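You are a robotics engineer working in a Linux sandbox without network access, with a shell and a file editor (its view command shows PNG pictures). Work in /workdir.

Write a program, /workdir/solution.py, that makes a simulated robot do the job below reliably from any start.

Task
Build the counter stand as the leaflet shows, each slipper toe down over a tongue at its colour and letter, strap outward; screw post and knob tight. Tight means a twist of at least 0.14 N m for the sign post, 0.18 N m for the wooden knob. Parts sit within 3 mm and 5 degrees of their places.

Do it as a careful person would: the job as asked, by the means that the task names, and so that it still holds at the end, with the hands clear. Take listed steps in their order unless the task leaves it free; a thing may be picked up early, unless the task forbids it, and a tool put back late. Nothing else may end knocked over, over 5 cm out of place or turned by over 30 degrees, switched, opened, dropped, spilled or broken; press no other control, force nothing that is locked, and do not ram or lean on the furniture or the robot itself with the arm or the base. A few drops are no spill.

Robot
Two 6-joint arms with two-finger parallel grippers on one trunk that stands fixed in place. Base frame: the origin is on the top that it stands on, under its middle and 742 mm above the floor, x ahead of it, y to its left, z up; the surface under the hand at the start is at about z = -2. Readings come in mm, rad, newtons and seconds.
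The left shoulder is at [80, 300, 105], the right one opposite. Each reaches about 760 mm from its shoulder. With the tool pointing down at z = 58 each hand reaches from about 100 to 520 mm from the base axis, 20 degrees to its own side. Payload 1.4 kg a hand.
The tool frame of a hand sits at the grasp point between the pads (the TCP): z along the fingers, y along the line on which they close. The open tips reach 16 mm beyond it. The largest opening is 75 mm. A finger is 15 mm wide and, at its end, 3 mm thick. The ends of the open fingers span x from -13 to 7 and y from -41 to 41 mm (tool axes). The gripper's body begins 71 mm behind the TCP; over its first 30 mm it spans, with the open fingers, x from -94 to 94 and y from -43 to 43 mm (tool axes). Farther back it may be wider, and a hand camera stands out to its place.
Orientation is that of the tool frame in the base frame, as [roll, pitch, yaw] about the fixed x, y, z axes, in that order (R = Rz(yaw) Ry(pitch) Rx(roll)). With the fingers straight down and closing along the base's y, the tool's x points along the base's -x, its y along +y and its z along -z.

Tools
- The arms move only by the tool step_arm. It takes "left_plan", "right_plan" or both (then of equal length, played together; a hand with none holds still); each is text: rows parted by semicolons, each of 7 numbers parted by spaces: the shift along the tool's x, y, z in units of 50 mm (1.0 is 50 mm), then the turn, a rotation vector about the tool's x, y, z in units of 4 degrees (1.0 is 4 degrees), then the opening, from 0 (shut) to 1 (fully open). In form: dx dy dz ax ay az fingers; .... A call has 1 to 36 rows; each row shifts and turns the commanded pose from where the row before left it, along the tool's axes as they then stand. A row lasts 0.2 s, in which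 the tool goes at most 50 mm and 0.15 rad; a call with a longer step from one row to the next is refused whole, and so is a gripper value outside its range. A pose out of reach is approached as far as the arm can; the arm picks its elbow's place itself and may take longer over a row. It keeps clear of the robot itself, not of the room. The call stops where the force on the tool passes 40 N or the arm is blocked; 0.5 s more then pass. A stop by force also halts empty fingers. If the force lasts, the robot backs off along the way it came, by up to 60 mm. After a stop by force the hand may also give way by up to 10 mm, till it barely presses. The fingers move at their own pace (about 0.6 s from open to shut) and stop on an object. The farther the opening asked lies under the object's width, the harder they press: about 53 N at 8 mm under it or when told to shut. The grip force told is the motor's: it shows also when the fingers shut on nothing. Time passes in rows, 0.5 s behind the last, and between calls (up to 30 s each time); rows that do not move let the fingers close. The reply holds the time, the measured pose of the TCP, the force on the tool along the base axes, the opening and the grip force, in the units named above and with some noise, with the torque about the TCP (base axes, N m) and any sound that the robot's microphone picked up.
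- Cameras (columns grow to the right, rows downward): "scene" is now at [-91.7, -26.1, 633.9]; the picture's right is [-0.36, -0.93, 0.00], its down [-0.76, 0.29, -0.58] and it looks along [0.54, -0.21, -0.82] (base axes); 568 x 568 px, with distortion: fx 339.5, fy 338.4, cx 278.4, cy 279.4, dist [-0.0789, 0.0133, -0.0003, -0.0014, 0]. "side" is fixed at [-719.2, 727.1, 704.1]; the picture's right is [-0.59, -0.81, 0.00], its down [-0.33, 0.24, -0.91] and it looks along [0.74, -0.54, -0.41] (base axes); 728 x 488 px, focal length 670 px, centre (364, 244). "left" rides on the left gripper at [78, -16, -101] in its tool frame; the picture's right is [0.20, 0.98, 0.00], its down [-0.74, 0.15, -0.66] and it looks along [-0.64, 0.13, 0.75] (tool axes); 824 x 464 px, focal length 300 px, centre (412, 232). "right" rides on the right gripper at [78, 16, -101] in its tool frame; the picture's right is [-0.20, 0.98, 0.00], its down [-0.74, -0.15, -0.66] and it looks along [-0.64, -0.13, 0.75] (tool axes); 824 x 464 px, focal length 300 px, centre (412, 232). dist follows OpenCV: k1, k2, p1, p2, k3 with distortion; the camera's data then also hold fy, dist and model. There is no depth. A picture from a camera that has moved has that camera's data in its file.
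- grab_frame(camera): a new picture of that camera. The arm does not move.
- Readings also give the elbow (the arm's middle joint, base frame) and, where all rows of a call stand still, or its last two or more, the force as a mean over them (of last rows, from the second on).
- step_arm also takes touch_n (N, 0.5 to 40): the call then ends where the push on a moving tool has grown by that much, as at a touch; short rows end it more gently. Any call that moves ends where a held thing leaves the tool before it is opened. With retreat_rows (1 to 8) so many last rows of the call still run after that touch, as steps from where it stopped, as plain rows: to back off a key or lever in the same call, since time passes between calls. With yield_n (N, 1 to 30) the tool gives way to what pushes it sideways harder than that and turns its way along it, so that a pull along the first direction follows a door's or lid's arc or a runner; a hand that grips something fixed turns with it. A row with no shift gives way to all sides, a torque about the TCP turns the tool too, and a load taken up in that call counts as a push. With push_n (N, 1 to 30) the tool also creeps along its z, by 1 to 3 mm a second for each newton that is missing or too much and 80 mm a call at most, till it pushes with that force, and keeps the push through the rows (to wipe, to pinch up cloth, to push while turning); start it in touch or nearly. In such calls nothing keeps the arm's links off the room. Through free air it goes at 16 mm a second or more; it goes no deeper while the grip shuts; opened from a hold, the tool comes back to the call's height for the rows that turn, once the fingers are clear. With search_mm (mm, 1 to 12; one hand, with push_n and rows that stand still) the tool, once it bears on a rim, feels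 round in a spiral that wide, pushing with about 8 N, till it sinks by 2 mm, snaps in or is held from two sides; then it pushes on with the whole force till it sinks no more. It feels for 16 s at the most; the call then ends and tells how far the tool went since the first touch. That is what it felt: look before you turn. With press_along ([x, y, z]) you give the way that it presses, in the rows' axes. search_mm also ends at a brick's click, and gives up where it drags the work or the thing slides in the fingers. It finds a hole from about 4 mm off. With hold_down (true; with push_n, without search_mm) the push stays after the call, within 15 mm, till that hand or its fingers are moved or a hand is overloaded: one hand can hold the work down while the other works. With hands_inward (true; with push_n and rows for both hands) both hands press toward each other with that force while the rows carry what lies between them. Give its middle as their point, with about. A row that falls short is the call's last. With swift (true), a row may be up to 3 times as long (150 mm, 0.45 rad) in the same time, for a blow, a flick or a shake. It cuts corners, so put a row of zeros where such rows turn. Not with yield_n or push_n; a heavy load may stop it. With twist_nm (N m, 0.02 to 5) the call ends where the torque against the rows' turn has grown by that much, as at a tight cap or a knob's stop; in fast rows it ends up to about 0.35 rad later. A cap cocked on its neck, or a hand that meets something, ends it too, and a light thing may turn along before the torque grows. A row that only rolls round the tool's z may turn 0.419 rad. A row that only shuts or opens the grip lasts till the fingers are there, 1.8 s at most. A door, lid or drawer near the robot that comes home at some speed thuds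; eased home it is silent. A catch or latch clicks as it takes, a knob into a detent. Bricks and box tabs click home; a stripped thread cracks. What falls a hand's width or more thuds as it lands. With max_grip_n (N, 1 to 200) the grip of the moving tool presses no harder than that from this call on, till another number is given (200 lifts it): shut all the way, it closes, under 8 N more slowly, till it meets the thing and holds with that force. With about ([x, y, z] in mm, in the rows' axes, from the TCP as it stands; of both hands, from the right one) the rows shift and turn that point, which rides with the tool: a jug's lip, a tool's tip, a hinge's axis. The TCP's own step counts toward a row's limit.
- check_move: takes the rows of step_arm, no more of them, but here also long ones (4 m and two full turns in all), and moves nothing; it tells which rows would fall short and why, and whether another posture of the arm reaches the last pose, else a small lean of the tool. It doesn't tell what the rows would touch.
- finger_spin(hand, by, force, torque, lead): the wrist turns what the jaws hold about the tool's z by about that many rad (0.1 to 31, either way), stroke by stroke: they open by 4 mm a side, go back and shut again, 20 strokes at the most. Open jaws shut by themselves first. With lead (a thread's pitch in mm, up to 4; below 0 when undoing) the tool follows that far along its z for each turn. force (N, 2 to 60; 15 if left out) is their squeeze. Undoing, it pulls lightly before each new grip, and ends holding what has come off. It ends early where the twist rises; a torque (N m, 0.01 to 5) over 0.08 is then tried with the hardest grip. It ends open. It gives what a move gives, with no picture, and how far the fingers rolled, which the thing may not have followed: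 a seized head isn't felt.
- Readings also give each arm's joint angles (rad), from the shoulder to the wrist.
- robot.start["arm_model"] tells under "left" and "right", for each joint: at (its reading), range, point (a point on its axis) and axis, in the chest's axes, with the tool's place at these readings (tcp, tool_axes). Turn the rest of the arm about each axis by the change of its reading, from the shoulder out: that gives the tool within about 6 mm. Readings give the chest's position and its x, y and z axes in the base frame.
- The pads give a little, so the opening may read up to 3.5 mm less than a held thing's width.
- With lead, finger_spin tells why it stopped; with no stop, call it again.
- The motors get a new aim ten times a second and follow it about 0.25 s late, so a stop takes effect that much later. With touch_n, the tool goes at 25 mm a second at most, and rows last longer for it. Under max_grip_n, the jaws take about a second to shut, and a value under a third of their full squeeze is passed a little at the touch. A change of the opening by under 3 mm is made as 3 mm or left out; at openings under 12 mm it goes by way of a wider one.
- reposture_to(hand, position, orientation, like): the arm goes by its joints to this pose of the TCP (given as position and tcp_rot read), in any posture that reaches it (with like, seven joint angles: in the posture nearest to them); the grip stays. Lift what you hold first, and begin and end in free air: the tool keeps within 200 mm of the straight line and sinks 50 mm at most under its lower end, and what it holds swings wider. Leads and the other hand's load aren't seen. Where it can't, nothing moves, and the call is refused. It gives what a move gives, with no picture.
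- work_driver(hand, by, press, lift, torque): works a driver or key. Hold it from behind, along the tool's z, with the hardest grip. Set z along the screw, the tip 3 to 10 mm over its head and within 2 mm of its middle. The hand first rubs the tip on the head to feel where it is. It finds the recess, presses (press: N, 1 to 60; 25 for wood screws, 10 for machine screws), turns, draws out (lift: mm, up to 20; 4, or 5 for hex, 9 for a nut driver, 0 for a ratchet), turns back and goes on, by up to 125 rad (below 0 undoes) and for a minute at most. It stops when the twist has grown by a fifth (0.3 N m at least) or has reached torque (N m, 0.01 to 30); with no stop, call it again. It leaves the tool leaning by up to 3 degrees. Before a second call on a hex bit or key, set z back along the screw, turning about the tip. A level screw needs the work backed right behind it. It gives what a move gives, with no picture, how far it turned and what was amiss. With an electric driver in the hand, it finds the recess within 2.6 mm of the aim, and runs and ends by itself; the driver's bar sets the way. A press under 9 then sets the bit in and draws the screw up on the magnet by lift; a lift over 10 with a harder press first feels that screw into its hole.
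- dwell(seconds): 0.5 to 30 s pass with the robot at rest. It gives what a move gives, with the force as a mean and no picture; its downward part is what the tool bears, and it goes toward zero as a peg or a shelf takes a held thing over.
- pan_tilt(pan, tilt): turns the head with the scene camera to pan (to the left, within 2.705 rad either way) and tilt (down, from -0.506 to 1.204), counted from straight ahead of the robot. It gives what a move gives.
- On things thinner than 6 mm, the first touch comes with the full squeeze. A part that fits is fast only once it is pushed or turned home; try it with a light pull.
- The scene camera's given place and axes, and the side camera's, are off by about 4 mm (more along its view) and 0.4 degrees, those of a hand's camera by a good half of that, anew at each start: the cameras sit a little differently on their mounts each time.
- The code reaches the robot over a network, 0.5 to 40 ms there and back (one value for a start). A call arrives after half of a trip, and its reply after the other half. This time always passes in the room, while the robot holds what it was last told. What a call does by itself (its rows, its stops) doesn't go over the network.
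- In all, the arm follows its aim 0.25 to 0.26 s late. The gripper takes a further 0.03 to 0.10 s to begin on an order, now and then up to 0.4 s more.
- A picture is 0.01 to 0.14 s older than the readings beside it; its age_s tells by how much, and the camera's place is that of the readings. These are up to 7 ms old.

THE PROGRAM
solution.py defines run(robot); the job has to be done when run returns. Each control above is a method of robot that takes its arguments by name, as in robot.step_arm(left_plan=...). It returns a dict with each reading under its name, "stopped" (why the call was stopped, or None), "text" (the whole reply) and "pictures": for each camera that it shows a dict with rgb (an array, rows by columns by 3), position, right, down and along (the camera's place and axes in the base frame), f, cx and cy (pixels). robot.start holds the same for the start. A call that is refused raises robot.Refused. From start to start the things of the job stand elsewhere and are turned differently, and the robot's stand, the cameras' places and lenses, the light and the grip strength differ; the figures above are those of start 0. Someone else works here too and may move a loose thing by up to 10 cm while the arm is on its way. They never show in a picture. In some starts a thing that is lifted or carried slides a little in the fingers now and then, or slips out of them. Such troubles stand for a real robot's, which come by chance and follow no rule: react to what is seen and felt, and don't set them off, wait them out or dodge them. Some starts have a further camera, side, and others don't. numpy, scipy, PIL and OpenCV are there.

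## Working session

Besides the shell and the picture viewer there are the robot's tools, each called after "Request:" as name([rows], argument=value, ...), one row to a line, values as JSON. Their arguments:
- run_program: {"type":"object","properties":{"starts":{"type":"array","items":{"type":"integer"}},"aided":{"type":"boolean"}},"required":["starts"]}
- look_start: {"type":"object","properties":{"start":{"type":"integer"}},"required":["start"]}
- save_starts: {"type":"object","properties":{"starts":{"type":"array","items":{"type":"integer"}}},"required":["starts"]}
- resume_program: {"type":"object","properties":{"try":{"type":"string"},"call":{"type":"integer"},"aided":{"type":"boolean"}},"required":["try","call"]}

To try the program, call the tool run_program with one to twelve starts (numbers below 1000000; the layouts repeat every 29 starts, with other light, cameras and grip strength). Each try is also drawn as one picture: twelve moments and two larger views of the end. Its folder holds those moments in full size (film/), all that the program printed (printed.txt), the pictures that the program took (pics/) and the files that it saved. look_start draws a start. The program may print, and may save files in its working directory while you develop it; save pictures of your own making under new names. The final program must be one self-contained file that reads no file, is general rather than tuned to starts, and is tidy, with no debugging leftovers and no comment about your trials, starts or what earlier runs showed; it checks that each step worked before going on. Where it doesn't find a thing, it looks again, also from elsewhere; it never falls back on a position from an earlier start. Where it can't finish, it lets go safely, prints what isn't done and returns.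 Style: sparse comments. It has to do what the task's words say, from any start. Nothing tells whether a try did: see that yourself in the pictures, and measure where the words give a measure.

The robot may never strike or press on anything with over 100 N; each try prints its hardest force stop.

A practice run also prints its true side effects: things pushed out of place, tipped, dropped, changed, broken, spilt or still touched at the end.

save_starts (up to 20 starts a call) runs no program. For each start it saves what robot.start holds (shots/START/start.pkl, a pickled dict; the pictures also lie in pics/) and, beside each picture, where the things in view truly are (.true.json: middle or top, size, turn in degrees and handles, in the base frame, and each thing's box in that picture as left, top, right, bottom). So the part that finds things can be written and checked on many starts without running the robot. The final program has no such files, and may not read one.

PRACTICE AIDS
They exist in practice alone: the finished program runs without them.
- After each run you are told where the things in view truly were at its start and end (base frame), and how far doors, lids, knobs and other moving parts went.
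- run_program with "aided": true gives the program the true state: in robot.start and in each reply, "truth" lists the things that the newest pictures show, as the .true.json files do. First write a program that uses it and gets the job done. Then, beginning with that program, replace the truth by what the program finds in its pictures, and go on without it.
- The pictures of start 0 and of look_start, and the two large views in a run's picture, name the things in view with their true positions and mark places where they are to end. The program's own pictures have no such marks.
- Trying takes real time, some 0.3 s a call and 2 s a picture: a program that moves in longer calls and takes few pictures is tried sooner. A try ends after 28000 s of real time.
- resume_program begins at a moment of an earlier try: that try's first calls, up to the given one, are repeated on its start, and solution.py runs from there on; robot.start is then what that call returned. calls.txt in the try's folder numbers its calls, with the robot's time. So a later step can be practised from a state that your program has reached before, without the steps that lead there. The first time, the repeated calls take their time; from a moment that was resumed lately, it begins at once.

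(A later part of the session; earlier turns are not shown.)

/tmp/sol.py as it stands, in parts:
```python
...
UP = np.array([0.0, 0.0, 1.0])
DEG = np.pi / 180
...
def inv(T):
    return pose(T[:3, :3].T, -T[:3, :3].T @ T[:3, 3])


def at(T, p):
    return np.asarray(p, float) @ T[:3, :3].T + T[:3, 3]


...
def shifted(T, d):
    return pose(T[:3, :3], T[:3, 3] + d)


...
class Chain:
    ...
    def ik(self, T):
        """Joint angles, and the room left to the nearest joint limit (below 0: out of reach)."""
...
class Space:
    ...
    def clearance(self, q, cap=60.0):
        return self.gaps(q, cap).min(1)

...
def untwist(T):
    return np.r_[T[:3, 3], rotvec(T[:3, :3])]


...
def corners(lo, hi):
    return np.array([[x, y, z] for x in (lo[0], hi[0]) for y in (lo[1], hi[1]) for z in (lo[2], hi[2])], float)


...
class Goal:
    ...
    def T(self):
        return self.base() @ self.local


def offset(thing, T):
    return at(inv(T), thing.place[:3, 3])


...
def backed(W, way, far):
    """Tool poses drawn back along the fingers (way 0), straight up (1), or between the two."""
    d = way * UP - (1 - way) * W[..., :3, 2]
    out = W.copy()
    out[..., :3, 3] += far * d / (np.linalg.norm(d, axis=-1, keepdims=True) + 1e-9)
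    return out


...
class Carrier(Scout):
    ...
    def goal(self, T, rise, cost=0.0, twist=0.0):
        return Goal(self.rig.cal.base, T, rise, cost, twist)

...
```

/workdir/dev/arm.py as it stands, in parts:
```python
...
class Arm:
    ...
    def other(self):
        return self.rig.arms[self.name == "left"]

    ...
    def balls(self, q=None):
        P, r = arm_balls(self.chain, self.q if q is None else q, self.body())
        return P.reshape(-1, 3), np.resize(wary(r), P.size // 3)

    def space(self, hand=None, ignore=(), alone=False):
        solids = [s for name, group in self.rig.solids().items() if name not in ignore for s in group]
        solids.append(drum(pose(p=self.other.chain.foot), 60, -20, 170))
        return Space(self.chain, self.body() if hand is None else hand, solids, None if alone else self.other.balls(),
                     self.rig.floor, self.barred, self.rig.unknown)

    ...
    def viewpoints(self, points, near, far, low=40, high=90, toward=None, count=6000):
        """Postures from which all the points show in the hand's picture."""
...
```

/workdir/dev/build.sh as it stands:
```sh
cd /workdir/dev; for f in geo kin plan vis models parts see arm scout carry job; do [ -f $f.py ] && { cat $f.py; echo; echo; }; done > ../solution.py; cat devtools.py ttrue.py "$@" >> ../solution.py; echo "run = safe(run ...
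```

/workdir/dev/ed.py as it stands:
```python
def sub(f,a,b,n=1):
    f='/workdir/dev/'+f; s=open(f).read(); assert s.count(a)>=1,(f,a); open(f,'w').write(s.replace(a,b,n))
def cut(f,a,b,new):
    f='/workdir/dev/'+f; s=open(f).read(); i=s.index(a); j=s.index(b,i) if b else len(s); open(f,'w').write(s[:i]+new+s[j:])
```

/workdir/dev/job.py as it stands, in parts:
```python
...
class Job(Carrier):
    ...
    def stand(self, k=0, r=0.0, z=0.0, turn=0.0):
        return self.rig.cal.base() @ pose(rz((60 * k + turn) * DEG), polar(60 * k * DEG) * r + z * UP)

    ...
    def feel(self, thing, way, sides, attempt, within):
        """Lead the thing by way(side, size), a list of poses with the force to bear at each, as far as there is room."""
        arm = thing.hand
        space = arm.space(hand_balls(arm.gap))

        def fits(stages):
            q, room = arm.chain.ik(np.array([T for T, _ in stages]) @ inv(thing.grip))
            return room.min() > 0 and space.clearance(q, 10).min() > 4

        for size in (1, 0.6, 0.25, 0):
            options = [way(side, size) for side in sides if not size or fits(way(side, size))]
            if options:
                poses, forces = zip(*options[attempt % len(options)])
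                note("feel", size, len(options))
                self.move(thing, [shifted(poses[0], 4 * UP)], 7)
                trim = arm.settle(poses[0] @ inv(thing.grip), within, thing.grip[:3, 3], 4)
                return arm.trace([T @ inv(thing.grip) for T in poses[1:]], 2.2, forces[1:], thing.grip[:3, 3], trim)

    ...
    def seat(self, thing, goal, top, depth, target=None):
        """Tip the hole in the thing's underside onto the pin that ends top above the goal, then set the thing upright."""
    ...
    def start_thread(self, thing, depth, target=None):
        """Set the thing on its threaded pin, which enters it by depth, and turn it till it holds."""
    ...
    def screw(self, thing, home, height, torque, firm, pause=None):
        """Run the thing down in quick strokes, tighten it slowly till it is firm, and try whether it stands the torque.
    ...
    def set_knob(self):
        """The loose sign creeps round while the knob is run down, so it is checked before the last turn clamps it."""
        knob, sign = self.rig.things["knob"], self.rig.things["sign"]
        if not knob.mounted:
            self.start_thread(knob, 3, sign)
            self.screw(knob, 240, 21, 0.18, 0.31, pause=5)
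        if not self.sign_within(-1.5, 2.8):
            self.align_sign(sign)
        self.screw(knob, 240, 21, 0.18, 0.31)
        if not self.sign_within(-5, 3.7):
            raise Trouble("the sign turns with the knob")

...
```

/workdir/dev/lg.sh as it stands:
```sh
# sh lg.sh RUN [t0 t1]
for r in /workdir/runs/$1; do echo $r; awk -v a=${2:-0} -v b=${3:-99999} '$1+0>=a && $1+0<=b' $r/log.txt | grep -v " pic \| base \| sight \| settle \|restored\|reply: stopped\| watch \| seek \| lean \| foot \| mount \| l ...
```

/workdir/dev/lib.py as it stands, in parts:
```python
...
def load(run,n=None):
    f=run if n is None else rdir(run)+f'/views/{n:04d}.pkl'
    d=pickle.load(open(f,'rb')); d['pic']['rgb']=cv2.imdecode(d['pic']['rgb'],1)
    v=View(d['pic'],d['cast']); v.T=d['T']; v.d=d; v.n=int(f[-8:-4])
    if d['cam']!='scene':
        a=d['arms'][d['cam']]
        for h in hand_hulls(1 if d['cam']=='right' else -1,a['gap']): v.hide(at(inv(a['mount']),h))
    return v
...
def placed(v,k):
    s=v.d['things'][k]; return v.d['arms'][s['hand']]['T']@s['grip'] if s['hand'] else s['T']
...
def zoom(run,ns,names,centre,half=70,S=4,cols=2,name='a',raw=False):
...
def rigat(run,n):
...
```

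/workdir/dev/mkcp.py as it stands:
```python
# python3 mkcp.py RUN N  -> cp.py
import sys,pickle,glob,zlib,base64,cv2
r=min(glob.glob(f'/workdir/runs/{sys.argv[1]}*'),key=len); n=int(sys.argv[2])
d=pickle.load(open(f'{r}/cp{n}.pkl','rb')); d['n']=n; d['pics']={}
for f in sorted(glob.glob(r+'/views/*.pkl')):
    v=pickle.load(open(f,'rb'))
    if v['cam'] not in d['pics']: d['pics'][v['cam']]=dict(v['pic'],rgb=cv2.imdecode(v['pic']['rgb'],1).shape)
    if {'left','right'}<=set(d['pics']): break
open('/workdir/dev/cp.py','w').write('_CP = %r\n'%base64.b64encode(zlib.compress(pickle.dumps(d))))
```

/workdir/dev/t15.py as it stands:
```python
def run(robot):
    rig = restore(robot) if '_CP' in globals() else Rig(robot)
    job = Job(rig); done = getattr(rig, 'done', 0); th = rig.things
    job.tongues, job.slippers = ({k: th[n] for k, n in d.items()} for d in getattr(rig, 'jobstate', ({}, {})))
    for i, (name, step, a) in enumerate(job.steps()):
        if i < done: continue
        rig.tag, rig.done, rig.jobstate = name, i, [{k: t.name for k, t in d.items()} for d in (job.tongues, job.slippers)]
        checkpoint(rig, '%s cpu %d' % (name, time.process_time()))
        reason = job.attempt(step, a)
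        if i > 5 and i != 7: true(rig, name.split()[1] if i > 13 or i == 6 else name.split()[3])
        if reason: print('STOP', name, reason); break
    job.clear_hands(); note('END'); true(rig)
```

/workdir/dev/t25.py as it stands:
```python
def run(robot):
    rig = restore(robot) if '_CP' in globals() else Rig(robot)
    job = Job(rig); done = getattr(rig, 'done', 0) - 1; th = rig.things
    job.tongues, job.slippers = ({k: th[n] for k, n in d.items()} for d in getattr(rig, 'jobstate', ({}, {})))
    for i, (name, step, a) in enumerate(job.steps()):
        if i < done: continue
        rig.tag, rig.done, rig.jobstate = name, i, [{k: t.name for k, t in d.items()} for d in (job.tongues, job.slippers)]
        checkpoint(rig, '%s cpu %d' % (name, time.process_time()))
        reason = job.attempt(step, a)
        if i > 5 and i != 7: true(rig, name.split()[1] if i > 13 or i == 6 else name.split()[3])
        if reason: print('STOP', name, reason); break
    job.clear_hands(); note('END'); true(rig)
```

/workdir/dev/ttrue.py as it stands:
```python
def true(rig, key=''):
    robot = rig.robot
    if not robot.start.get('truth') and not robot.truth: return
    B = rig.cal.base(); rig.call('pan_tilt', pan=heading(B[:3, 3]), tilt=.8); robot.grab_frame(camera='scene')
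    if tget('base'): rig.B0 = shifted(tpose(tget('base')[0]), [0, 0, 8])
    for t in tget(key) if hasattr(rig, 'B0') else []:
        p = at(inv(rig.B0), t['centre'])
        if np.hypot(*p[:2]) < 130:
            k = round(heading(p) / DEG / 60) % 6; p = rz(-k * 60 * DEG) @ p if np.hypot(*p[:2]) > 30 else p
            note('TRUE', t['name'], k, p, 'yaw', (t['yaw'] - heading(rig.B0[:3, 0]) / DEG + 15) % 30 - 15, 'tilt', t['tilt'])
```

```bash
cd /workdir/dev; sh lg.sh 064_start259 | cut -c1-150 | sed -n '/CHECKPOINT.*slipper at teal/,/CHECKPOINT.*the post/p' | grep -v "stroke\|DESYNC" | head -90; echo; sh lg.sh 064_start259 | grep -B6 -A4 "TROUBLE no clear" | cut -c1-150;  sh lg.sh 064_start257 | grep -B5 -A10 "TROUBLE" | cut -c1-150
```

```text
 875.9 CHECKPOINT 488 the slipper at teal R cpu 72
 877.2 TAKE teal slipper 1 left grasp 141 [0.4 -16.0 17.6] [0.00 -0.17 -0.98] 57.00 cost 6.03 0.00 16.00
 904.7 closed 48.30 57.00 6.70 [-3.4 -1.4 -2.2] [-2.7 -2.0 -3.3 0.2 -0.1 -0.3]
 908.0 PASS teal slipper 1 to right 916 [-16.0 -54.0 9.2] [1.00 0.00 0.00] 18.40 4.91 7.08
 934.8 closed 16.90 18.40 9.10 [1.3 -1.6 0.3] [-1.7 1.4 0.1 -0.0 -0.6 -0.0]
 944.8 SLID teal slipper 1 [-0.4 -0.5 0.1 -5.1 0.2 -0.6] 0.66 0.66
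 944.8 PASS teal slipper 1 to left 173 [0.4 22.0 10.0] [0.00 -0.98 0.17] 64.00 8.77 10.22
 973.5 closed 61.70 64.00 3.80 [-3.0 0.8 1.3] [-0.1 -0.6 1.7 0.3 -0.1 0.5]
 983.2 PASS teal slipper 1 to right 916 [-16.0 -54.0 9.2] [1.00 0.00 0.00] 18.40 4.74 5.84
1003.2 closed 18.30 18.40 8.40 [1.0 0.6 -1.6] [-0.29 0.11 -0.01 -0.08 0.14 -0.04]
1013.2 CHECKPOINT 562 
1013.2 TROUBLE no clear way for the left arm
1046.2 threading [-0.1 -6.5 1.0] [-0.4 -4.4 1.7]
1046.2 threaded [0.1 -6.1 5.1]
1072.9 MOUNTED teal slipper 1 [-6.3 5.3 -20.6 15.2 0.3 -7.9]
1086.9 RETAKE left 0.00 57.00 -6.45
1086.9 MOUNTED teal slipper 1 [0.7 1.2 -0.5 0.2 -1.9 -0.7]
1094.5 closed 58.20 57.00 10.10 [-0.7 -0.7 -2.0] [-0.42 -0.51 -0.78 0.09 -0.15 0.10]
1103.6 MOUNTED teal slipper 1 [-0.4 1.3 -0.0 0.0 1.3 -1.1]
1103.6 CHECKPOINT 607 the slipper at teal L cpu 93
1105.3 TAKE teal slipper 2 left grasp 136 [0.4 -16.0 18.9] [0.00 -0.50 -0.87] 57.00 cost 6.20 0.00 16.00
1121.2 closed 48.50 57.00 4.60 [0.1 0.8 -2.0] [0.6 0.2 1.2 0.1 0.1 -0.1]
1124.5 PASS teal slipper 2 to right 922 [-13.9 -62.0 9.2] [0.87 0.50 0.00] 18.40 5.47 7.20
1146.5 closed 17.40 18.40 5.40 [0.2 -0.2 -1.9] [0.0 -1.5 -0.5 0.3 0.1 0.0]
1178.4 threading [4.7 -15.0 -2.4] [2.9 5.7 3.8]
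1178.4 threaded [6.5 -14.1 0.2]
1189.2 threading [5.1 -13.3 -2.0] [2.2 4.1 4.7]
1189.2 threaded [6.1 -12.9 -2.5]
1199.8 threading [5.8 -11.7 -3.7] [-1.00 0.20 0.90]
1199.8 threaded [6.3 -11.3 -3.8]
1210.8 threading [6.1 -12.5 -2.0] [0.3 1.1 3.9]
1210.8 threaded [6.7 -12.2 -2.1]
1221.7 threading [5.0 -12.0 -2.6] [0.0 1.3 3.3]
1221.7 threaded [5.9 -11.6 -3.0]
1224.8 CHECKPOINT 679 
1224.8 TROUBLE the teal slipper 2 does not go over its tongue
1233.8 threading [7.9 -16.0 -4.1] [1.1 2.3 3.6]
1233.8 threaded [9.9 -15.5 -4.6]
1244.6 threading [5.2 -13.0 -2.0] [-0.3 0.9 4.3]
1244.6 threaded [6.7 -12.6 -2.5]
1255.4 threading [4.0 -12.3 -1.9] [-0.3 1.1 4.1]
1255.4 threaded [5.5 -11.9 -2.5]
1266.2 threading [4.4 -13.0 -2.8] [-1.2 0.5 3.5]
1266.2 threaded [6.1 -12.6 -3.5]
1277.1 threading [4.1 -13.1 -2.7] [-0.7 0.3 4.4]
1277.1 threaded [5.8 -12.8 -3.3]
1280.2 CHECKPOINT 718 
1280.2 TROUBLE the teal slipper 2 does not go over its tongue
1280.2 PUT DOWN teal slipper 2 [263.2 -70.1 26.5] 3 4.88
1304.0 TAKE teal slipper 2 right grasp 920 [-15.0 -59.5 9.2] [0.94 0.34 0.00] 18.40 cost 3.73 0.00 16.00
1317.3 closed 13.40 18.40 7.60 [0.2 2.1 -2.8] [0.5 1.8 -0.0 -0.4 0.2 -0.1]
1337.7 threading [3.9 -11.9 -3.3] [0.4 0.6 2.3]
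1337.7 threaded [5.6 -11.3 -3.8]
1348.3 threading [1.1 -5.9 -1.2] [0.1 -0.5 2.4]
1348.3 threaded [1.1 -5.4 1.4]
1357.7 MOUNTED teal slipper 2 [0.3 0.4 2.0 -1.3 0.2 1.1]
1357.7 CHECKPOINT 766 the post cpu 106

 944.8 SLID teal slipper 1 [-0.4 -0.5 0.1 -5.1 0.2 -0.6] 0.66 0.66
 944.8 PASS teal slipper 1 to left 173 [0.4 22.0 10.0] [0.00 -0.98 0.17] 64.00 8.77 10.22
 973.5 closed 61.70 64.00 3.80 [-3.0 0.8 1.3] [-0.1 -0.6 1.7 0.3 -0.1 0.5]
 983.2 PASS teal slipper 1 to right 916 [-16.0 -54.0 9.2] [1.00 0.00 0.00] 18.40 4.74 5.84
1003.2 closed 18.30 18.40 8.40 [1.0 0.6 -1.6] [-0.29 0.11 -0.01 -0.08 0.14 -0.04]
1013.2 CHECKPOINT 562 
1013.2 TROUBLE no clear way for the left arm
1027.7 DESYNC left [15.9 -31.1 26.9 -14.6 -7.9 4.7] 5.17 0.01
1046.2 threading [-0.1 -6.5 1.0] [-0.4 -4.4 1.7]
1046.2 threaded [0.1 -6.1 5.1]
1072.9 MOUNTED teal slipper 1 [-6.3 5.3 -20.6 15.2 0.3 -7.9]
1067.6 CHECKPOINT 615 the post cpu 79
1069.3 TAKE post left grasp 131 [0.0 0.0 174.0] [0.75 -0.43 -0.50] 25 cost 1.80 0.00 26.00
1079.9 closed 23.80 25 53.50 [0.6 0.8 -2.0] [0.55 -0.17 -0.43 0.22 0.19 0.08]
1088.9 left stopped in row 28 the held thing left the tool
1088.9 CHECKPOINT 628 
1088.9 TROUBLE the post slipped out of the fingers
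1104.3 DESYNC left [5.1 -36.7 -48.3 -106.0 -12.9 -18.5] 39.32 0.15
1112.3 TUMBLED post 3 0.48 [23.2 -4.7 101.4] [0.03 -0.01 -1.00]
1151.2 TAKE post left grasp 91 [0.0 0.0 174.0] [-0.22 -0.84 -0.50] 25 cost 2.47 0.00 122.00
1160.7 closed 23.90 25 53.40 [0.2 1.1 -2.0] [-0.7 1.4 0.5 -0.3 -0.0 -0.3]
1169.3 DESYNC right [30.9 11.7 -14.5 -17.2 -15.2 15.3] 4.28 0.01
1170.1 CHECKPOINT 672 
1170.1 TROUBLE no clear way for the left arm
1174.8 PUT DOWN post [300.8 527.1 -7.8] 1 4.74
1198.5 TAKE post left grasp 187 [0.0 0.0 174.0] [0.22 0.84 -0.50] 25 cost 1.83 0.00 26.00
1208.6 closed 23.80 25 53.00 [0.1 1.1 -1.9] [-0.01 0.15 -0.12 -0.00 0.03 -0.04]
1225.0 feel 1 4
1238.4 seat 0 [-2.2 -0.5 -7.4] [1.7 -3.8 2.4]
1238.4 seated? [-1.6 0.2 -7.4]
1241.6 swung
1243.5 thread -48.00 -1.44 0.58 [-0.7 -0.3 -7.4]
1250.2 SCREW left [-0.71 0.00 -0.71] -0.71 -48.00 -180.00 -147.00 5.50
1271.6 stroke 0.00 0.17 None 132.03 23.10 [0.00 -0.02 0.04] [-4.0 -0.4 0.3]
```

```bash
cd /workdir/dev; cat > e.py <<'EOF'
from ed import *
sub('job.py', '''        arm = thing.hand
        for _ in range(4):
            self.seat(thing, goal, depth''', '''        arm, thing.home = thing.hand, shifted(goal.T, -0.5 * UP)
        for _ in range(4):
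            self.seat(thing, goal, depth''')
sub('job.py', '''            self.start_thread(knob, 3, sign)
            self.screw(''', '''            self.start_thread(knob, 3, sign)
        if offset(knob, self.stand())[2] > 245:
            self.screw(''')
EOF
python3 e.py; python3 mkcp.py 064_start258 783; sed "s/    for i, (name, step, a) in/    th['knob'].home = job.stand(z=247.5)\n    for i, (name, step, a) in/" t15.py > t25.py; grep -n "def checkpoint" -A22 devtools.py | head -60; grep -n "TROUBLE" devtools.py
```

```text
64:def checkpoint(rig, label=''):
65-    d = dict(cal=vars(rig.cal), rig=_state(rig, ('robot', 'cal', 'arms', 'things', 'reply', 'resting', 'views')),
66-             arms=[dict(_state(a, ('rig', 'chain', 'motors', 'drive', 'blank', 'held')), drive=vars(a.drive)) for a in rig.arms],
67-             things={k: dict(_state(t, ('outline', 'hand', 'hands', 'grasps', 'widths', 'costs', 'pieces', 'points', 'bulk', 'cloud', 'kinds', 'misses')), kind=type(t).__name__, seats={o.name: T for o, T in t.seats.items()}, hand=t.hand and t.hand.name) for k, t in rig.things.items()})
68-    pickle.dump(d, open('cp%d.pkl' % rig.robot.n, 'wb')); note('CHECKPOINT', rig.robot.n, label)
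69-def restore(robot):
70-    import base64, zlib
71-    d = pickle.loads(zlib.decompress(base64.b64decode(_CP))); rig = Rig(robot, d['pics']); rig.robot.n = d['n']; rig.robot.truth = rig.robot.truth or []
72-    vars(rig.cal).update(d['cal']); vars(rig).update(d['rig'])
73-    for a, s in zip(rig.arms, d['arms']): vars(a.drive).update(s.pop('drive')); vars(a).update(s); a.set_limits(); a.chain.stance = a.stance(); note('restored', a.name, (a.reading - (a.read(robot.start) or a.reading)) * 1000)
74-    for k, s in d['things'].items():
75-        kind, hand = s.pop('kind'), s.pop('hand')
76-        t = rig.things[k]; seats = s.pop('seats'); s.pop('misses', 0)
77-        vars(t).update(s)
78-        if kind == 'Slipper': t.wear(t.foot)
79-        if kind == 'Rack': t.fill({rig.things[n]: T for n, T in seats.items()})
80-        if hand: t.hand = rig.arms[hand == 'right']; t.hand.held = t
81-    return rig
82-def lie(job, k, T):
83-    s = 1 if PLACES[k][1] == 'R' else -1
84-    D = inv(job.hanging(k, 0) @ pose(p=[0, -82, -20.7])) @ T
85-    c, toe, r = at(D, [0, 0, 24]) - [0, 0, 24], at(D, [0, 82, 10]) - [0, 82, 10], rotvec(D[:3, :3]) / DEG
86-    return 'mid %.1f %.1f toe %.1f %.1f up %.1f lean %.1f %.1f yaw %.1f' % (c[0] * s, c[2], toe[0] * s, toe[2], -toe[1], r[2] * s, -r[0], r[1] * s)
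10:    if a[0] == 'TROUBLE' and _RIG: checkpoint(_RIG[0])
```

```bash
cd /workdir/dev; sed "s/    for i, (name, step, a) in/    th['knob'].home = job.stand(z=247.5); job.recover()\n    for i, (name, step, a) in/" t15.py > t25.py; sh build.sh cp.py t25.py; awk '$2>1165 && $2<1182' ../runs/064_start259/calls.txt
```

```text
642 1170.2 s step_arm
643 1170.2 s grab_frame
644 1170.3 s grab_frame
645 1172.4 s step_arm
646 1172.5 s grab_frame
647 1172.5 s grab_frame
648 1178.4 s step_arm
649 1178.5 s grab_frame
650 1178.5 s grab_frame
651 1181.5 s step_arm
```

Request:
resume_program(try="064_start258", call=783)

```text
start 258: the program ran to its end; ended at 1891 s after 186 calls; force stops 0; side effects: none; picture: runs/065_start258/film.png
truly, at the start (base frame, mm): stand base middle [344.0, -181.0, 17.0], turned -104.0 degrees; small orange right-foot slipper middle [380.0, -563.0, 21.0], turned 0.0 degrees; small orange left-foot slipper middle [453.0, 214.0, 21.0], turned 176.0 degrees; small purple right-foot slipper middle [208.0, 178.0, 21.0], turned 4.0 degrees; small purple left-foot slipper middle [551.0, -552.0, 21.0], turned 162.0 degrees; small teal right-foot slipper middle [204.0, -550.0, 21.0], turned 38.0 degrees; small teal left-foot slipper middle [339.0, 166.0, 21.0], turned 174.0 degrees; wooden tongue middle [261.0, 22.0, 63.0], turned -88.0 degrees; wooden tongue middle [295.0, 24.0, 63.0], turned -88.0 degrees; wooden tongue middle [335.0, 25.0, 63.0], turned -88.0 degrees; wooden tongue middle [381.0, 27.0, 63.0], turned -88.0 degrees; wooden tongue middle [421.0, 29.0, 63.0], turned -88.0 degrees; wooden tongue middle [455.0, 30.0, 63.0], turned -88.0 degrees; stand sign middle [442.0, -391.0, 22.0], turned -21.0 degrees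; sign post middle [553.0, -403.0, 137.0], turned -95.0 degrees; wooden knob middle [177.0, -416.0, 11.0], turned 115.0 degrees
truly, at the end (base frame, mm): stand base middle [344.0, -181.0, 17.0], turned -104.0 degrees; small orange right-foot slipper middle [271.0, -120.0, 103.0], turned 47.0 degrees; small orange left-foot slipper middle [251.0, -200.0, 103.0], turned 105.0 degrees; small purple right-foot slipper middle [323.0, -274.0, 104.0], turned 166.0 degrees; small purple left-foot slipper middle [407.0, -251.0, 103.0], turned -136.0 degrees; small teal right-foot slipper middle [435.0, -158.0, 104.0], turned -76.0 degrees; small teal left-foot slipper middle [371.0, -90.0, 103.0], turned -15.0 degrees; wooden tongue middle [365.0, -99.0, 64.0], turned -14.0 degrees; wooden tongue middle [322.0, -263.0, 64.0], turned 166.0 degrees; wooden tongue middle [425.0, -159.0, 64.0], turned -74.0 degrees; wooden tongue middle [404.0, -241.0, 64.0], turned -134.0 degrees; wooden tongue middle [283.0, -122.0, 64.0], turned -134.0 degrees; wooden tongue middle [262.0, -203.0, 64.0], turned -74.0 degrees; stand sign middle [344.0, -181.0, 240.0], turned 77.0 degrees; sign post middle [344.0, -181.0, 151.0], turned -8.0 degrees; wooden knob middle [344.0, -181.0, 279.0], turned -93.0 degrees
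```

```bash
cd /workdir/dev; sh lg.sh 065_start258 | cut -c1-150 | grep -v DESYNC | head -60
```

```text
/workdir/runs/065_start258
1458.0 MOUNTED knob [-0.56 0.16 0.30 -0.00 -0.00 -0.05]
1458.0 CHECKPOINT 787 the knob cpu 2
1458.0 SCREW right [-0.97 0.00 -0.26] -0.97 6.00 -108.00 -22.50 247.80
1482.0 stroke 0.00 0.21 None 114.28 29.10 [0.17 -0.09 0.07] [2.1 -5.6 -0.7]
1496.3 stroke 0.32 0.21 None 114.02 29.10 [0.09 -0.05 0.04] [1.1 -4.7 -3.9]
1510.8 stroke 0.63 0.21 None 114.13 29.10 [0.04 0.05 0.07] [2.5 -3.8 -2.6]
1524.3 stroke 0.95 0.21 None 113.98 29.10 [0.16 -0.05 0.06] [1.3 -3.6 -2.9]
1538.2 stroke 1.27 0.21 None 114.30 29.10 [0.13 0.05 0.05] [1.9 -5.1 -4.0]
1553.0 stroke 1.59 0.21 None 113.89 29.10 [0.06 0.01 0.06] [0.7 -5.0 -2.9]
1567.3 stroke 1.90 0.21 None 114.06 29.10 [0.08 -0.05 0.04] [1.5 -4.4 -3.1]
1581.8 stroke 2.22 0.21 None 114.69 29.10 [0.13 -0.03 0.02] [2.4 -4.3 -3.2]
1596.7 stroke 2.54 0.21 None 114.12 29.10 [0.21 -0.07 0.05] [1.8 -5.2 -2.7]
1610.6 stroke 2.85 0.21 None 114.11 29.10 [0.06 -0.04 0.01] [2.5 -2.0 -1.4]
1624.1 stroke 3.17 0.21 None 114.48 29.10 [0.07 0.03 0.03] [3.3 -4.0 -3.2]
1639.4 stroke 3.49 0.21 None 114.21 29.10 [-0.03 0.12 0.06] [3.3 -3.1 -3.5]
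1652.5 stroke 3.81 0.21 None 114.31 29.10 [0.06 0.03 0.06] [2.0 -4.1 -2.7]
1667.2 stroke 4.12 0.21 None 114.13 29.10 [0.07 0.03 0.05] [2.0 -4.1 -2.7]
1682.0 stroke 4.44 0.21 None 114.10 29.10 [0.12 -0.02 0.07] [1.2 -4.2 0.1]
1695.5 stroke 4.76 0.21 None 114.16 29.10 [0.19 -0.03 0.08] [0.5 -4.6 0.6]
1703.3 MOUNTED knob [-0.88 0.94 -0.33 -0.00 -0.01 0.02]
1703.3 MOUNTED sign [-0.58 -0.31 -0.26 -0.10 -0.16 -0.07]
1703.3 SIGN AT -1.50 0.73
1703.3 SCREW right [-0.97 0.00 -0.26] -0.97 6.00 -108.00 -22.50 241.52
1718.9 stroke 0.00 0.21 None 114.38 29.10 [0.11 -0.08 0.01] [1.2 -3.6 0.0]
1732.8 stroke 0.32 0.21 None 114.32 29.10 [0.06 -0.02 0.06] [1.6 -5.0 -1.8]
1748.1 stroke 0.64 0.21 None 114.45 29.10 [0.13 -0.03 0.11] [1.8 -5.3 -3.0]
1756.2 right stopped in row 4 the torque grew by the amount asked
1756.2 stroke 0.95 0.21 stopped in row 4  3.95 29.10 [0.05 -0.09 -0.27] [-5.2 5.1 -3.7]
1762.4 right stopped in row 6 the torque grew by the amount asked
1762.4 stroke 1.11 0.31 stopped in row 6  3.44 29.10 [-0.04 -0.01 -0.07] [-2.2 2.5 -2.2]
1766.9 right stopped in row 3 the torque grew by the amount asked
1766.9 stroke 1.11 0.31 stopped in row 3  0.85 29.10 [0.05 0.19 -0.04] [-0.1 2.9 1.1]
1771.2 right stopped in row 3 the torque grew by the amount asked
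1771.2 stroke 1.11 0.23 stopped in row 3  0.27 29.10 [-0.01 0.01 -0.10] [-1.9 3.0 0.4]
1776.6 MOUNTED knob [-0.84 0.05 0.21 -0.00 -0.01 0.01]
1776.6 MOUNTED sign [-0.51 0.10 -0.18 -0.08 0.04 0.20]
1776.6 SIGN AT -5 0.91
1776.6 CHECKPOINT 902 setting the slippers straight cpu 4
1815.7 RETAKE right 0.00 57.00 -9.26
1815.7 MOUNTED purple slipper 1 [-0.3 1.7 -0.2 0.0 0.5 0.5]
1823.0 closed 51.50 57.00 5.50 [0.8 -1.2 -0.6] [-1.2 0.5 1.2 0.1 -0.0 -0.0]
1830.3 MOUNTED purple slipper 1 [-0.6 -0.4 2.3 -1.5 -0.4 -2.3]
1830.3 ROCK 2 left 1 [-0.03 -0.89 -0.45] [7.0 2.0 16.0] -1.68
1849.3   led [1.0 -1.3 -8.2] 
1851.6   left 
1881.9 CHECKPOINT 963 a last look at the sign cpu 14
1881.9 MOUNTED sign [0.12 -0.09 0.41 -0.02 -0.04 0.53]
1881.9 SIGN AT -5 1.32
1891.5 END
```

```bash
cd /workdir/dev; cat > q8.py <<'EOF'
from lib import *
run='064_start259'
v=load(run,649); s='teal slipper 2'
P=at(placed(v,s),[0,50,20])
tg=min((k for k in v.d['things'] if 'tongue' in k),key=lambda k:np.linalg.norm(v.d['things'][k]['T'][:2,3]-P[:2]))
zoom(run,[646,647,649,650],[s,tg],lambda v:at(placed(v,s),[0,50,20]),half=110,S=3)
for n in (646,649,651,652,653):
    try:
        v=load(run,n); print(n,v.d['cam'],untwist(inv(v.d['things'][tg]['T'])@placed(v,s))*[1,1,1,57,57,57], untwist(inv(v.d['base'])@v.d['things'][tg]['T'])*[1,1,1,57,57,57])
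    except Exception as e: pass
EOF
python3 q8.py
```

```text
646 right [  -0.02   15.18  214.99    0.3   126.78 -126.45] [-82.12   0.02 -22.54  -0.08   0.29 -89.26]
649 right [  -5.2    14.19  176.54    1.83 -126.66  124.21] [-82.12   0.02 -22.54  -0.08   0.29 -89.26]
653 right [  -0.41   23.52  213.4    -0.51 -127.06  126.09] [-82.12   0.02 -22.54  -0.08   0.29 -89.26]
```

View /workdir/v/a.jpg

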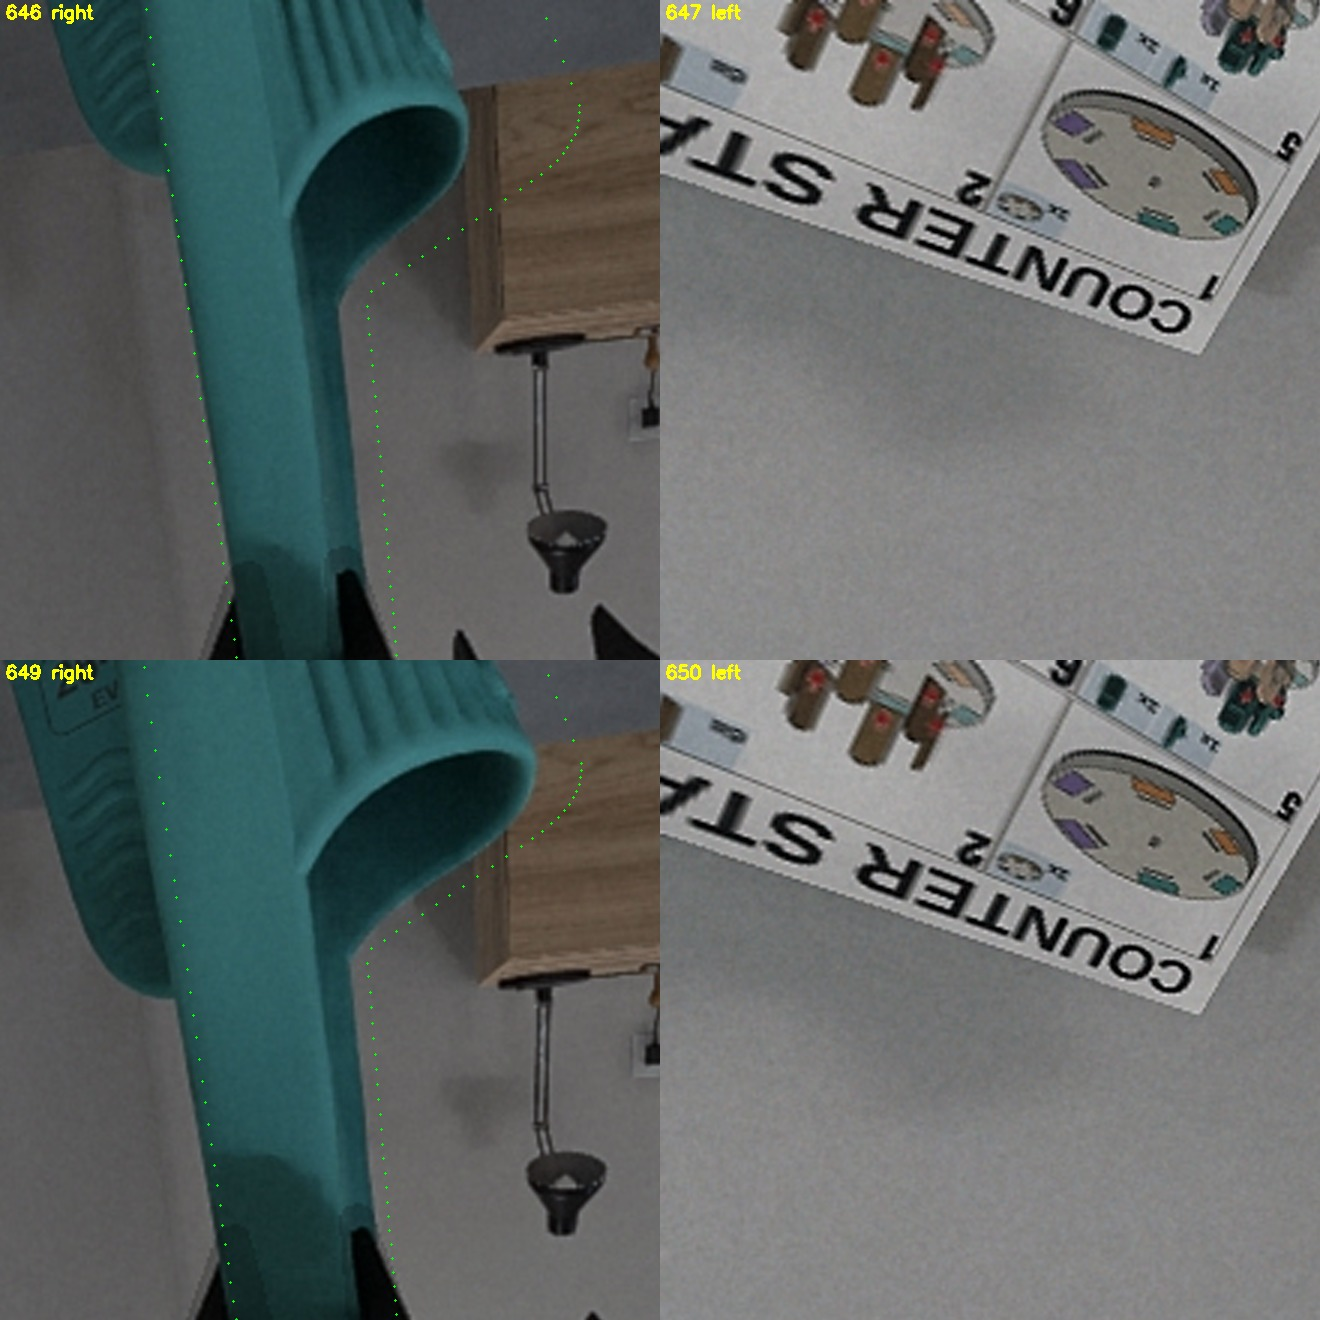

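```bash
cd /workdir/dev; awk '$1>1000 && $1<1345' ../runs/064_start259/log.txt | grep -iE "watch|park|goto|take_best|no way|barred|REFUS|bring|block" | cut -c1-160 | head -40; grep -n "def take_best" -A16 arm.py; grep -n "def goto" -A50 arm.py;  grep -n "def park" -A22 arm.py; grep -n "def give_way" -A10 *.py | head -14; for r in ../runs/064_* ../runs/059_*; do echo $r $(grep " watch " $r/log.txt | awk '{if($5>9)print $1":"$4":"$5}'); done
```

```text
1013.2 bring teal slipper 1 right 1.77
1019.2 bring teal slipper 1 right 1.77
1038.3 watch 87 1 101.43
1124.5 bring teal slipper 2 left inf
1155.5 bring teal slipper 2 right 2.02
1170.2 watch 45 1 101.07
1224.8 bring teal slipper 2 right 2.09
1225.9 watch 42 1 101.06
1320.5 bring teal slipper 2 right 2.47
1329.4 watch 45 1 101.03
411:    def take_best(self, q, cost, margin):
412-        space, order = self.space(), np.argsort(cost)[:2000]
413-        for i in range(0, len(order), 40):
414-            some = q[order[i:i + 40]]
415-            for goal in some[space.clearance(some) > margin][:1]:
416-                way = space.path(self.q, goal, min(margin, 22), 80)
417-                if way and self.follow(way):
418-                    return True
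419-        return False
420-
421-    def fold(self):
422-        lifted, folded = self.q, self.parked()
423-        lifted[1], folded[0] = -0.1, lifted[0]
424-        self.follow([self.q, lifted, folded, self.parked()])
425-
426-    def park(self, postures=()):
427-        """Fold up and outward, leaning farther out where the other arm would come near in these postures."""
316:    def goto(self, q, onward=()):
317-        space = self.space()
318-        for margin, rounds in ((24, 100), (14, 200), (7, 400)):
319-            way = space.path(self.q, q, margin, rounds)
320-            if way and self.follow(way, onward):
321-                return
322-        raise Blocked("no clear way for the %s arm" % self.name)
323-
324-    def through(self, Ts, forces=(), point=(0, 0, 0), trim=0, **options):
325-        """Pass through the poses, bearing with the forces at a point of the tool."""
326-        qs, room = self.chain.ik(np.array(Ts))
327-        if room.min() < -0.03:
328-            raise Trouble("out of the %s arm's reach" % self.name)
329-        aims = self.aims_for(qs) + trim
330-        for aim, q, force in zip(aims, qs, forces):
331-            aim += self.yields(q, force, point)
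332-        if "twist_nm" in options:
333-            # The twist is felt about the first row's axis, so that row carries no lead for friction.
334-            aims[0] = self.aim + (qs[1] - qs[0]) * 0.012 / apart(Ts[0], Ts[1])[1]
335-        return self.send(aims, **options)
336-
337-    def line(self, T, pace=15.0):
338-        return self.trace([T], pace)
339-
340-    def trace(self, Ts, pace, forces=None, point=(0, 0, 0), trim=0):
341-        Ts, forces = [self.T, *Ts], np.vstack([0 * UP, np.zeros((len(Ts), 3)) if forces is None else forces])
342-        ramps = np.linalg.norm(np.diff(forces, axis=0) * [4, 4, 1], axis=1)
343-        marks = np.cumsum([0] + [max(far, turn * 200, ramp, 1e-3) for (far, turn), ramp in zip(map(apart, Ts, Ts[1:]), ramps)])
344-        where = np.interp(eased(marks[-1], pace) * marks[-1], marks, np.arange(len(Ts))) - 1e-9
345-        forces = np.array([np.interp(where, np.arange(len(Ts)), f) for f in forces.T]).T
346-        return self.through([blend(Ts[int(s)], Ts[int(s) + 1], s % 1) for s in where], forces, point, trim)
347-
348-    def settle(self, T, within, point, tries):
349-        """Come down to T again and again, allowing for the miss of the time before; gives that allowance."""
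350-        goal, start = self.chain.ik(np.array([T, shifted(T, 4 * UP)]))[0]
351-        way, load = np.where(goal > start, 1, -1), gravity_torque(self.motors, goal)
352-        lag = self.drive.lag(load)
353-        lead = plain = way * (lag + self.PLAY) - self.error(goal) - self.drive.bias(load) - self.droop(goal)
354-        for k in range(tries):
355-            wound = start + lead - way * (2.8 * lag + 2 * self.PLAY)
356-            first = start + lead - way * 0.5 * lag
357-            self.send([wound, wound, *(first + (goal + lead - first) * s for s in (0, 0.4, 0.7, 0.9, 1))])
358-            miss = at(self.T, point) - at(T, point)
359-            note("   settle", way, (goal - self.q) * 1000, (self.aim - self.reading) * 1000, miss)
360-            if np.linalg.norm(miss * [1, 1, 0.5]) < within:
361-                break
362-            lead = lead + (goal - self.q) * (1 if k == 0 else 0.6)
363-        return lead - plain
364-
365-    def jaws(self, gap, rest=2, **options):
366-        self.opening = float(np.clip(gap, 0, 75))
426:    def park(self, postures=()):
427-        """Fold up and outward, leaning farther out where the other arm would come near in these postures."""
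428-        q, space = self.parked() + np.outer([0, 0.4, 0.75], [0, 1, -1, 0, 0, 0]), self.space()
429-        space.other = self.other.balls(np.vstack([self.other.q, np.reshape(postures, (-1, 6))]))
430-        q = q[np.argmax(space.clearance(q, 30))]
431-        if travel(self.q, q) > 30:
432-            self.goto(q)
433-
434:    def parked(self):
435-        return np.array([-self.chain.side * 1.2, -0.5, 1.5, 1.2, 0, 0])
436-
437-
438-def eased(length, pace, ramp=2):
439-    """Shares of a way, in steps of at most pace, with a gentle start and end."""
440-    for n in range(1, 400):
441-        k = np.arange(n)
442-        speed = np.minimum(np.minimum((k + 1) / ramp, ((n - k) / 4) ** 1.4), 1)
443-        if speed.sum() * pace >= length:
444-            break
445-    return np.cumsum(speed) / speed.sum()
446-
447-
448-class Rig:
449-    def __init__(self, robot):
450-        self.robot, self.cal, self.rng = robot, Calibration(), np.random.default_rng(1)
451-        self.arms = [Arm(self, "left"), Arm(self, "right")]
452-        self.reply, self.free_slots, self.resting, self.head = robot.start, list(range(6)), None, np.eye(4)
453-        self.table, self.backdrops, self.unknown = None, [], []
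454-        self.cal.set_base(pose(p=[2000, 0, BASE_H]), [1] * 4)
455-        tongues = [Tongue("tongue %d" % (k + 1)) for k in range(6)]
456-        slippers = [Slipper("%s slipper %d" % (colour, k % 2 + 1), colour) for k, (colour, _) in enumerate(PLACES)]
scout.py:145:    def give_way(self, arm, postures, gap):
scout.py-146-        if not arm.other.held and ball_gaps(*arm.balls(postures), *arm.other.balls()).min() < gap:
scout.py-147-            arm.other.park(postures)
scout.py-148-
scout.py-149-    def loose(self):
scout.py-150-        rack = self.rig.things["rack"]
scout.py-151-        return [t for t in self.rig.things.values() if not (t.mounted or t.hand or t in rack.seats or isinstance(t, Leaflet))]
scout.py-152-
scout.py-153-    def fit_all(self, thing, views, T, spread, pivot):
scout.py-154-        """Fit the thing to one picture after another; gives the share of its outline that they bear out, and its pose."""
scout.py-155-        for reach in (16, 8):
../runs/064_start255 1031.8:1:103.64
../runs/064_start256
../runs/064_start257
../runs/064_start258
../runs/064_start259 641.0:1:101.30 1038.3:1:101.43 1170.2:1:101.07 1225.9:1:101.06 1329.4:1:101.03
../runs/064_start260
../runs/064_start261
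../runs/064_start262
../runs/064_start266
../runs/064_start270
../runs/064_start281 435.3:1:101.92 768.6:1:102.44 1180.5:1:104.26
../runs/064_start283 352.4:1:102.77 1504.7:1:104.22
../runs/059_start231
../runs/059_start232
../runs/059_start233
../runs/059_start237
../runs/059_start239
../runs/059_start242
../runs/059_start243
../runs/059_start249
../runs/059_start252 505.8:1:101.87 554.5:1:102.55 1054.1:1:101.81 1444.2:1:101.52 1511.7:1:104.98
../runs/059_start254 435.5:1:102.74
```

```bash
cd /workdir/dev; sed -n 390,410p arm.py; cat > q9.py <<'EOF'
from lib import *
def note(*a): pass
def probe(self, arm, points, names, postures):
    rig, watcher = self.rig, arm.other
    P, r = arm.balls(np.array(postures))
    for near,far,lo,hi,count in ((140,480,0,70,20000),(140,480,0,70,200000),(140,480,0,90,200000),(120,650,-20,90,200000)):
        t=time.process_time(); q,C=watcher.viewpoints(points,near,far,lo,hi,count=count); t=time.process_time()-t
        q,C=q[:3000],C[:3000]
        out=[]
        for extra in (25,10):
            room=watcher.space(); room.other=P,r+extra
            c=np.concatenate([room.clearance(s,27) for s in np.array_split(q,len(q)//60+1)]) if len(q) else np.zeros(0)
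            out.append(((c>26).sum(),(c>18).sum()))
        d=C[c>26,:3,3]-np.mean(points,0)
        print(near,far,lo,hi,count,'n',len(q),out,'%.2fs'%t,'dist',np.sort(np.linalg.norm(d,axis=1)).round()[::max(1,len(d)//4)],'el',np.sort(np.arcsin(d[:,2]/np.linalg.norm(d,axis=1))/DEG).round()[::max(1,len(d)//4)])
for run,n in (('064_start259',679),):
    rig,job=rigat(run,n); arm=[a for a in rig.arms if a.held][0]; s=arm.held
    lo,hi=np.array([-25,20,10]),np.array([25,125,25]); third=(hi[2]-lo[2])/3*UP
    pts=np.vstack([corners(lo,hi),corners(lo+third,hi-third)])
    low=shifted(arm.T,-110*UP); q=arm.chain.ik(np.array([arm.T,low,backed(low,0,50)]))[0]
    print(at(s.place,pts).mean(0), arm.T[:3,2], arm.other.chain.foot)
    probe(job,arm,at(s.place,pts),[],q)
EOF
python3 q9.py
```

```text
    def viewpoints(self, points, near, far, low=40, high=90, toward=None, count=6000):
        """Postures from which all the points show in the hand's picture."""
        rng, middle = self.rig.rng, np.mean(points, 0)
        turn = rng.uniform(-np.pi, np.pi, count) if toward is None else toward[0] + toward[1] * rng.uniform(-1, 1, count)
        R = spin(2, turn) @ spin(1, (90 + rng.uniform(low, high, count)) * DEG) @ spin(2, rng.uniform(-np.pi, np.pi, count))
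        C = np.tile(np.eye(4), (count, 1, 1))
        C[:, :3, 3] = middle - R[:, :, 2] * rng.uniform(near, far, (count, 1))
        C[:, :3, :3] = R @ spin(1, rng.uniform(-0.5, 0.5, count)) @ spin(0, rng.uniform(-0.5, -0.1, count))
        q, room = self.chain.ik(C @ inv(self.mount()))
        q, C = q[room > 0.05], C[room > 0.05]
        ok = self.frames(points, C)
        return q[ok], C[ok]

    def frames(self, points, C=None):
        C = self.camera() if C is None else C
        self.blank.hidden[:] = False
        for hull in hand_hulls(self.chain.side, self.gap):
            self.blank.hide(at(inv(self.mount()), hull), 8)
        P = (points - C[..., None, :3, 3]) @ C[..., :3, :3]
        return (self.blank.shows(self.blank.pixels(P), 12) & (P[..., 2] > 50)).all(-1)

[214.89 230.92 138.64] [ 0.05  0.94 -0.34] [ 60. 300.   0.]
140 480 0 70 20000 n 48 [(np.int64(0), np.int64(0)), (np.int64(0), np.int64(0))] 0.02s dist [] el []
140 480 0 70 200000 n 496 [(np.int64(0), np.int64(0)), (np.int64(0), np.int64(0))] 0.24s dist [] el []
140 480 0 90 200000 n 674 [(np.int64(0), np.int64(0)), (np.int64(0), np.int64(0))] 0.17s dist [] el []
120 650 -20 90 200000 n 576 [(np.int64(0), np.int64(0)), (np.int64(0), np.int64(0))] 0.17s dist [] el []
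```

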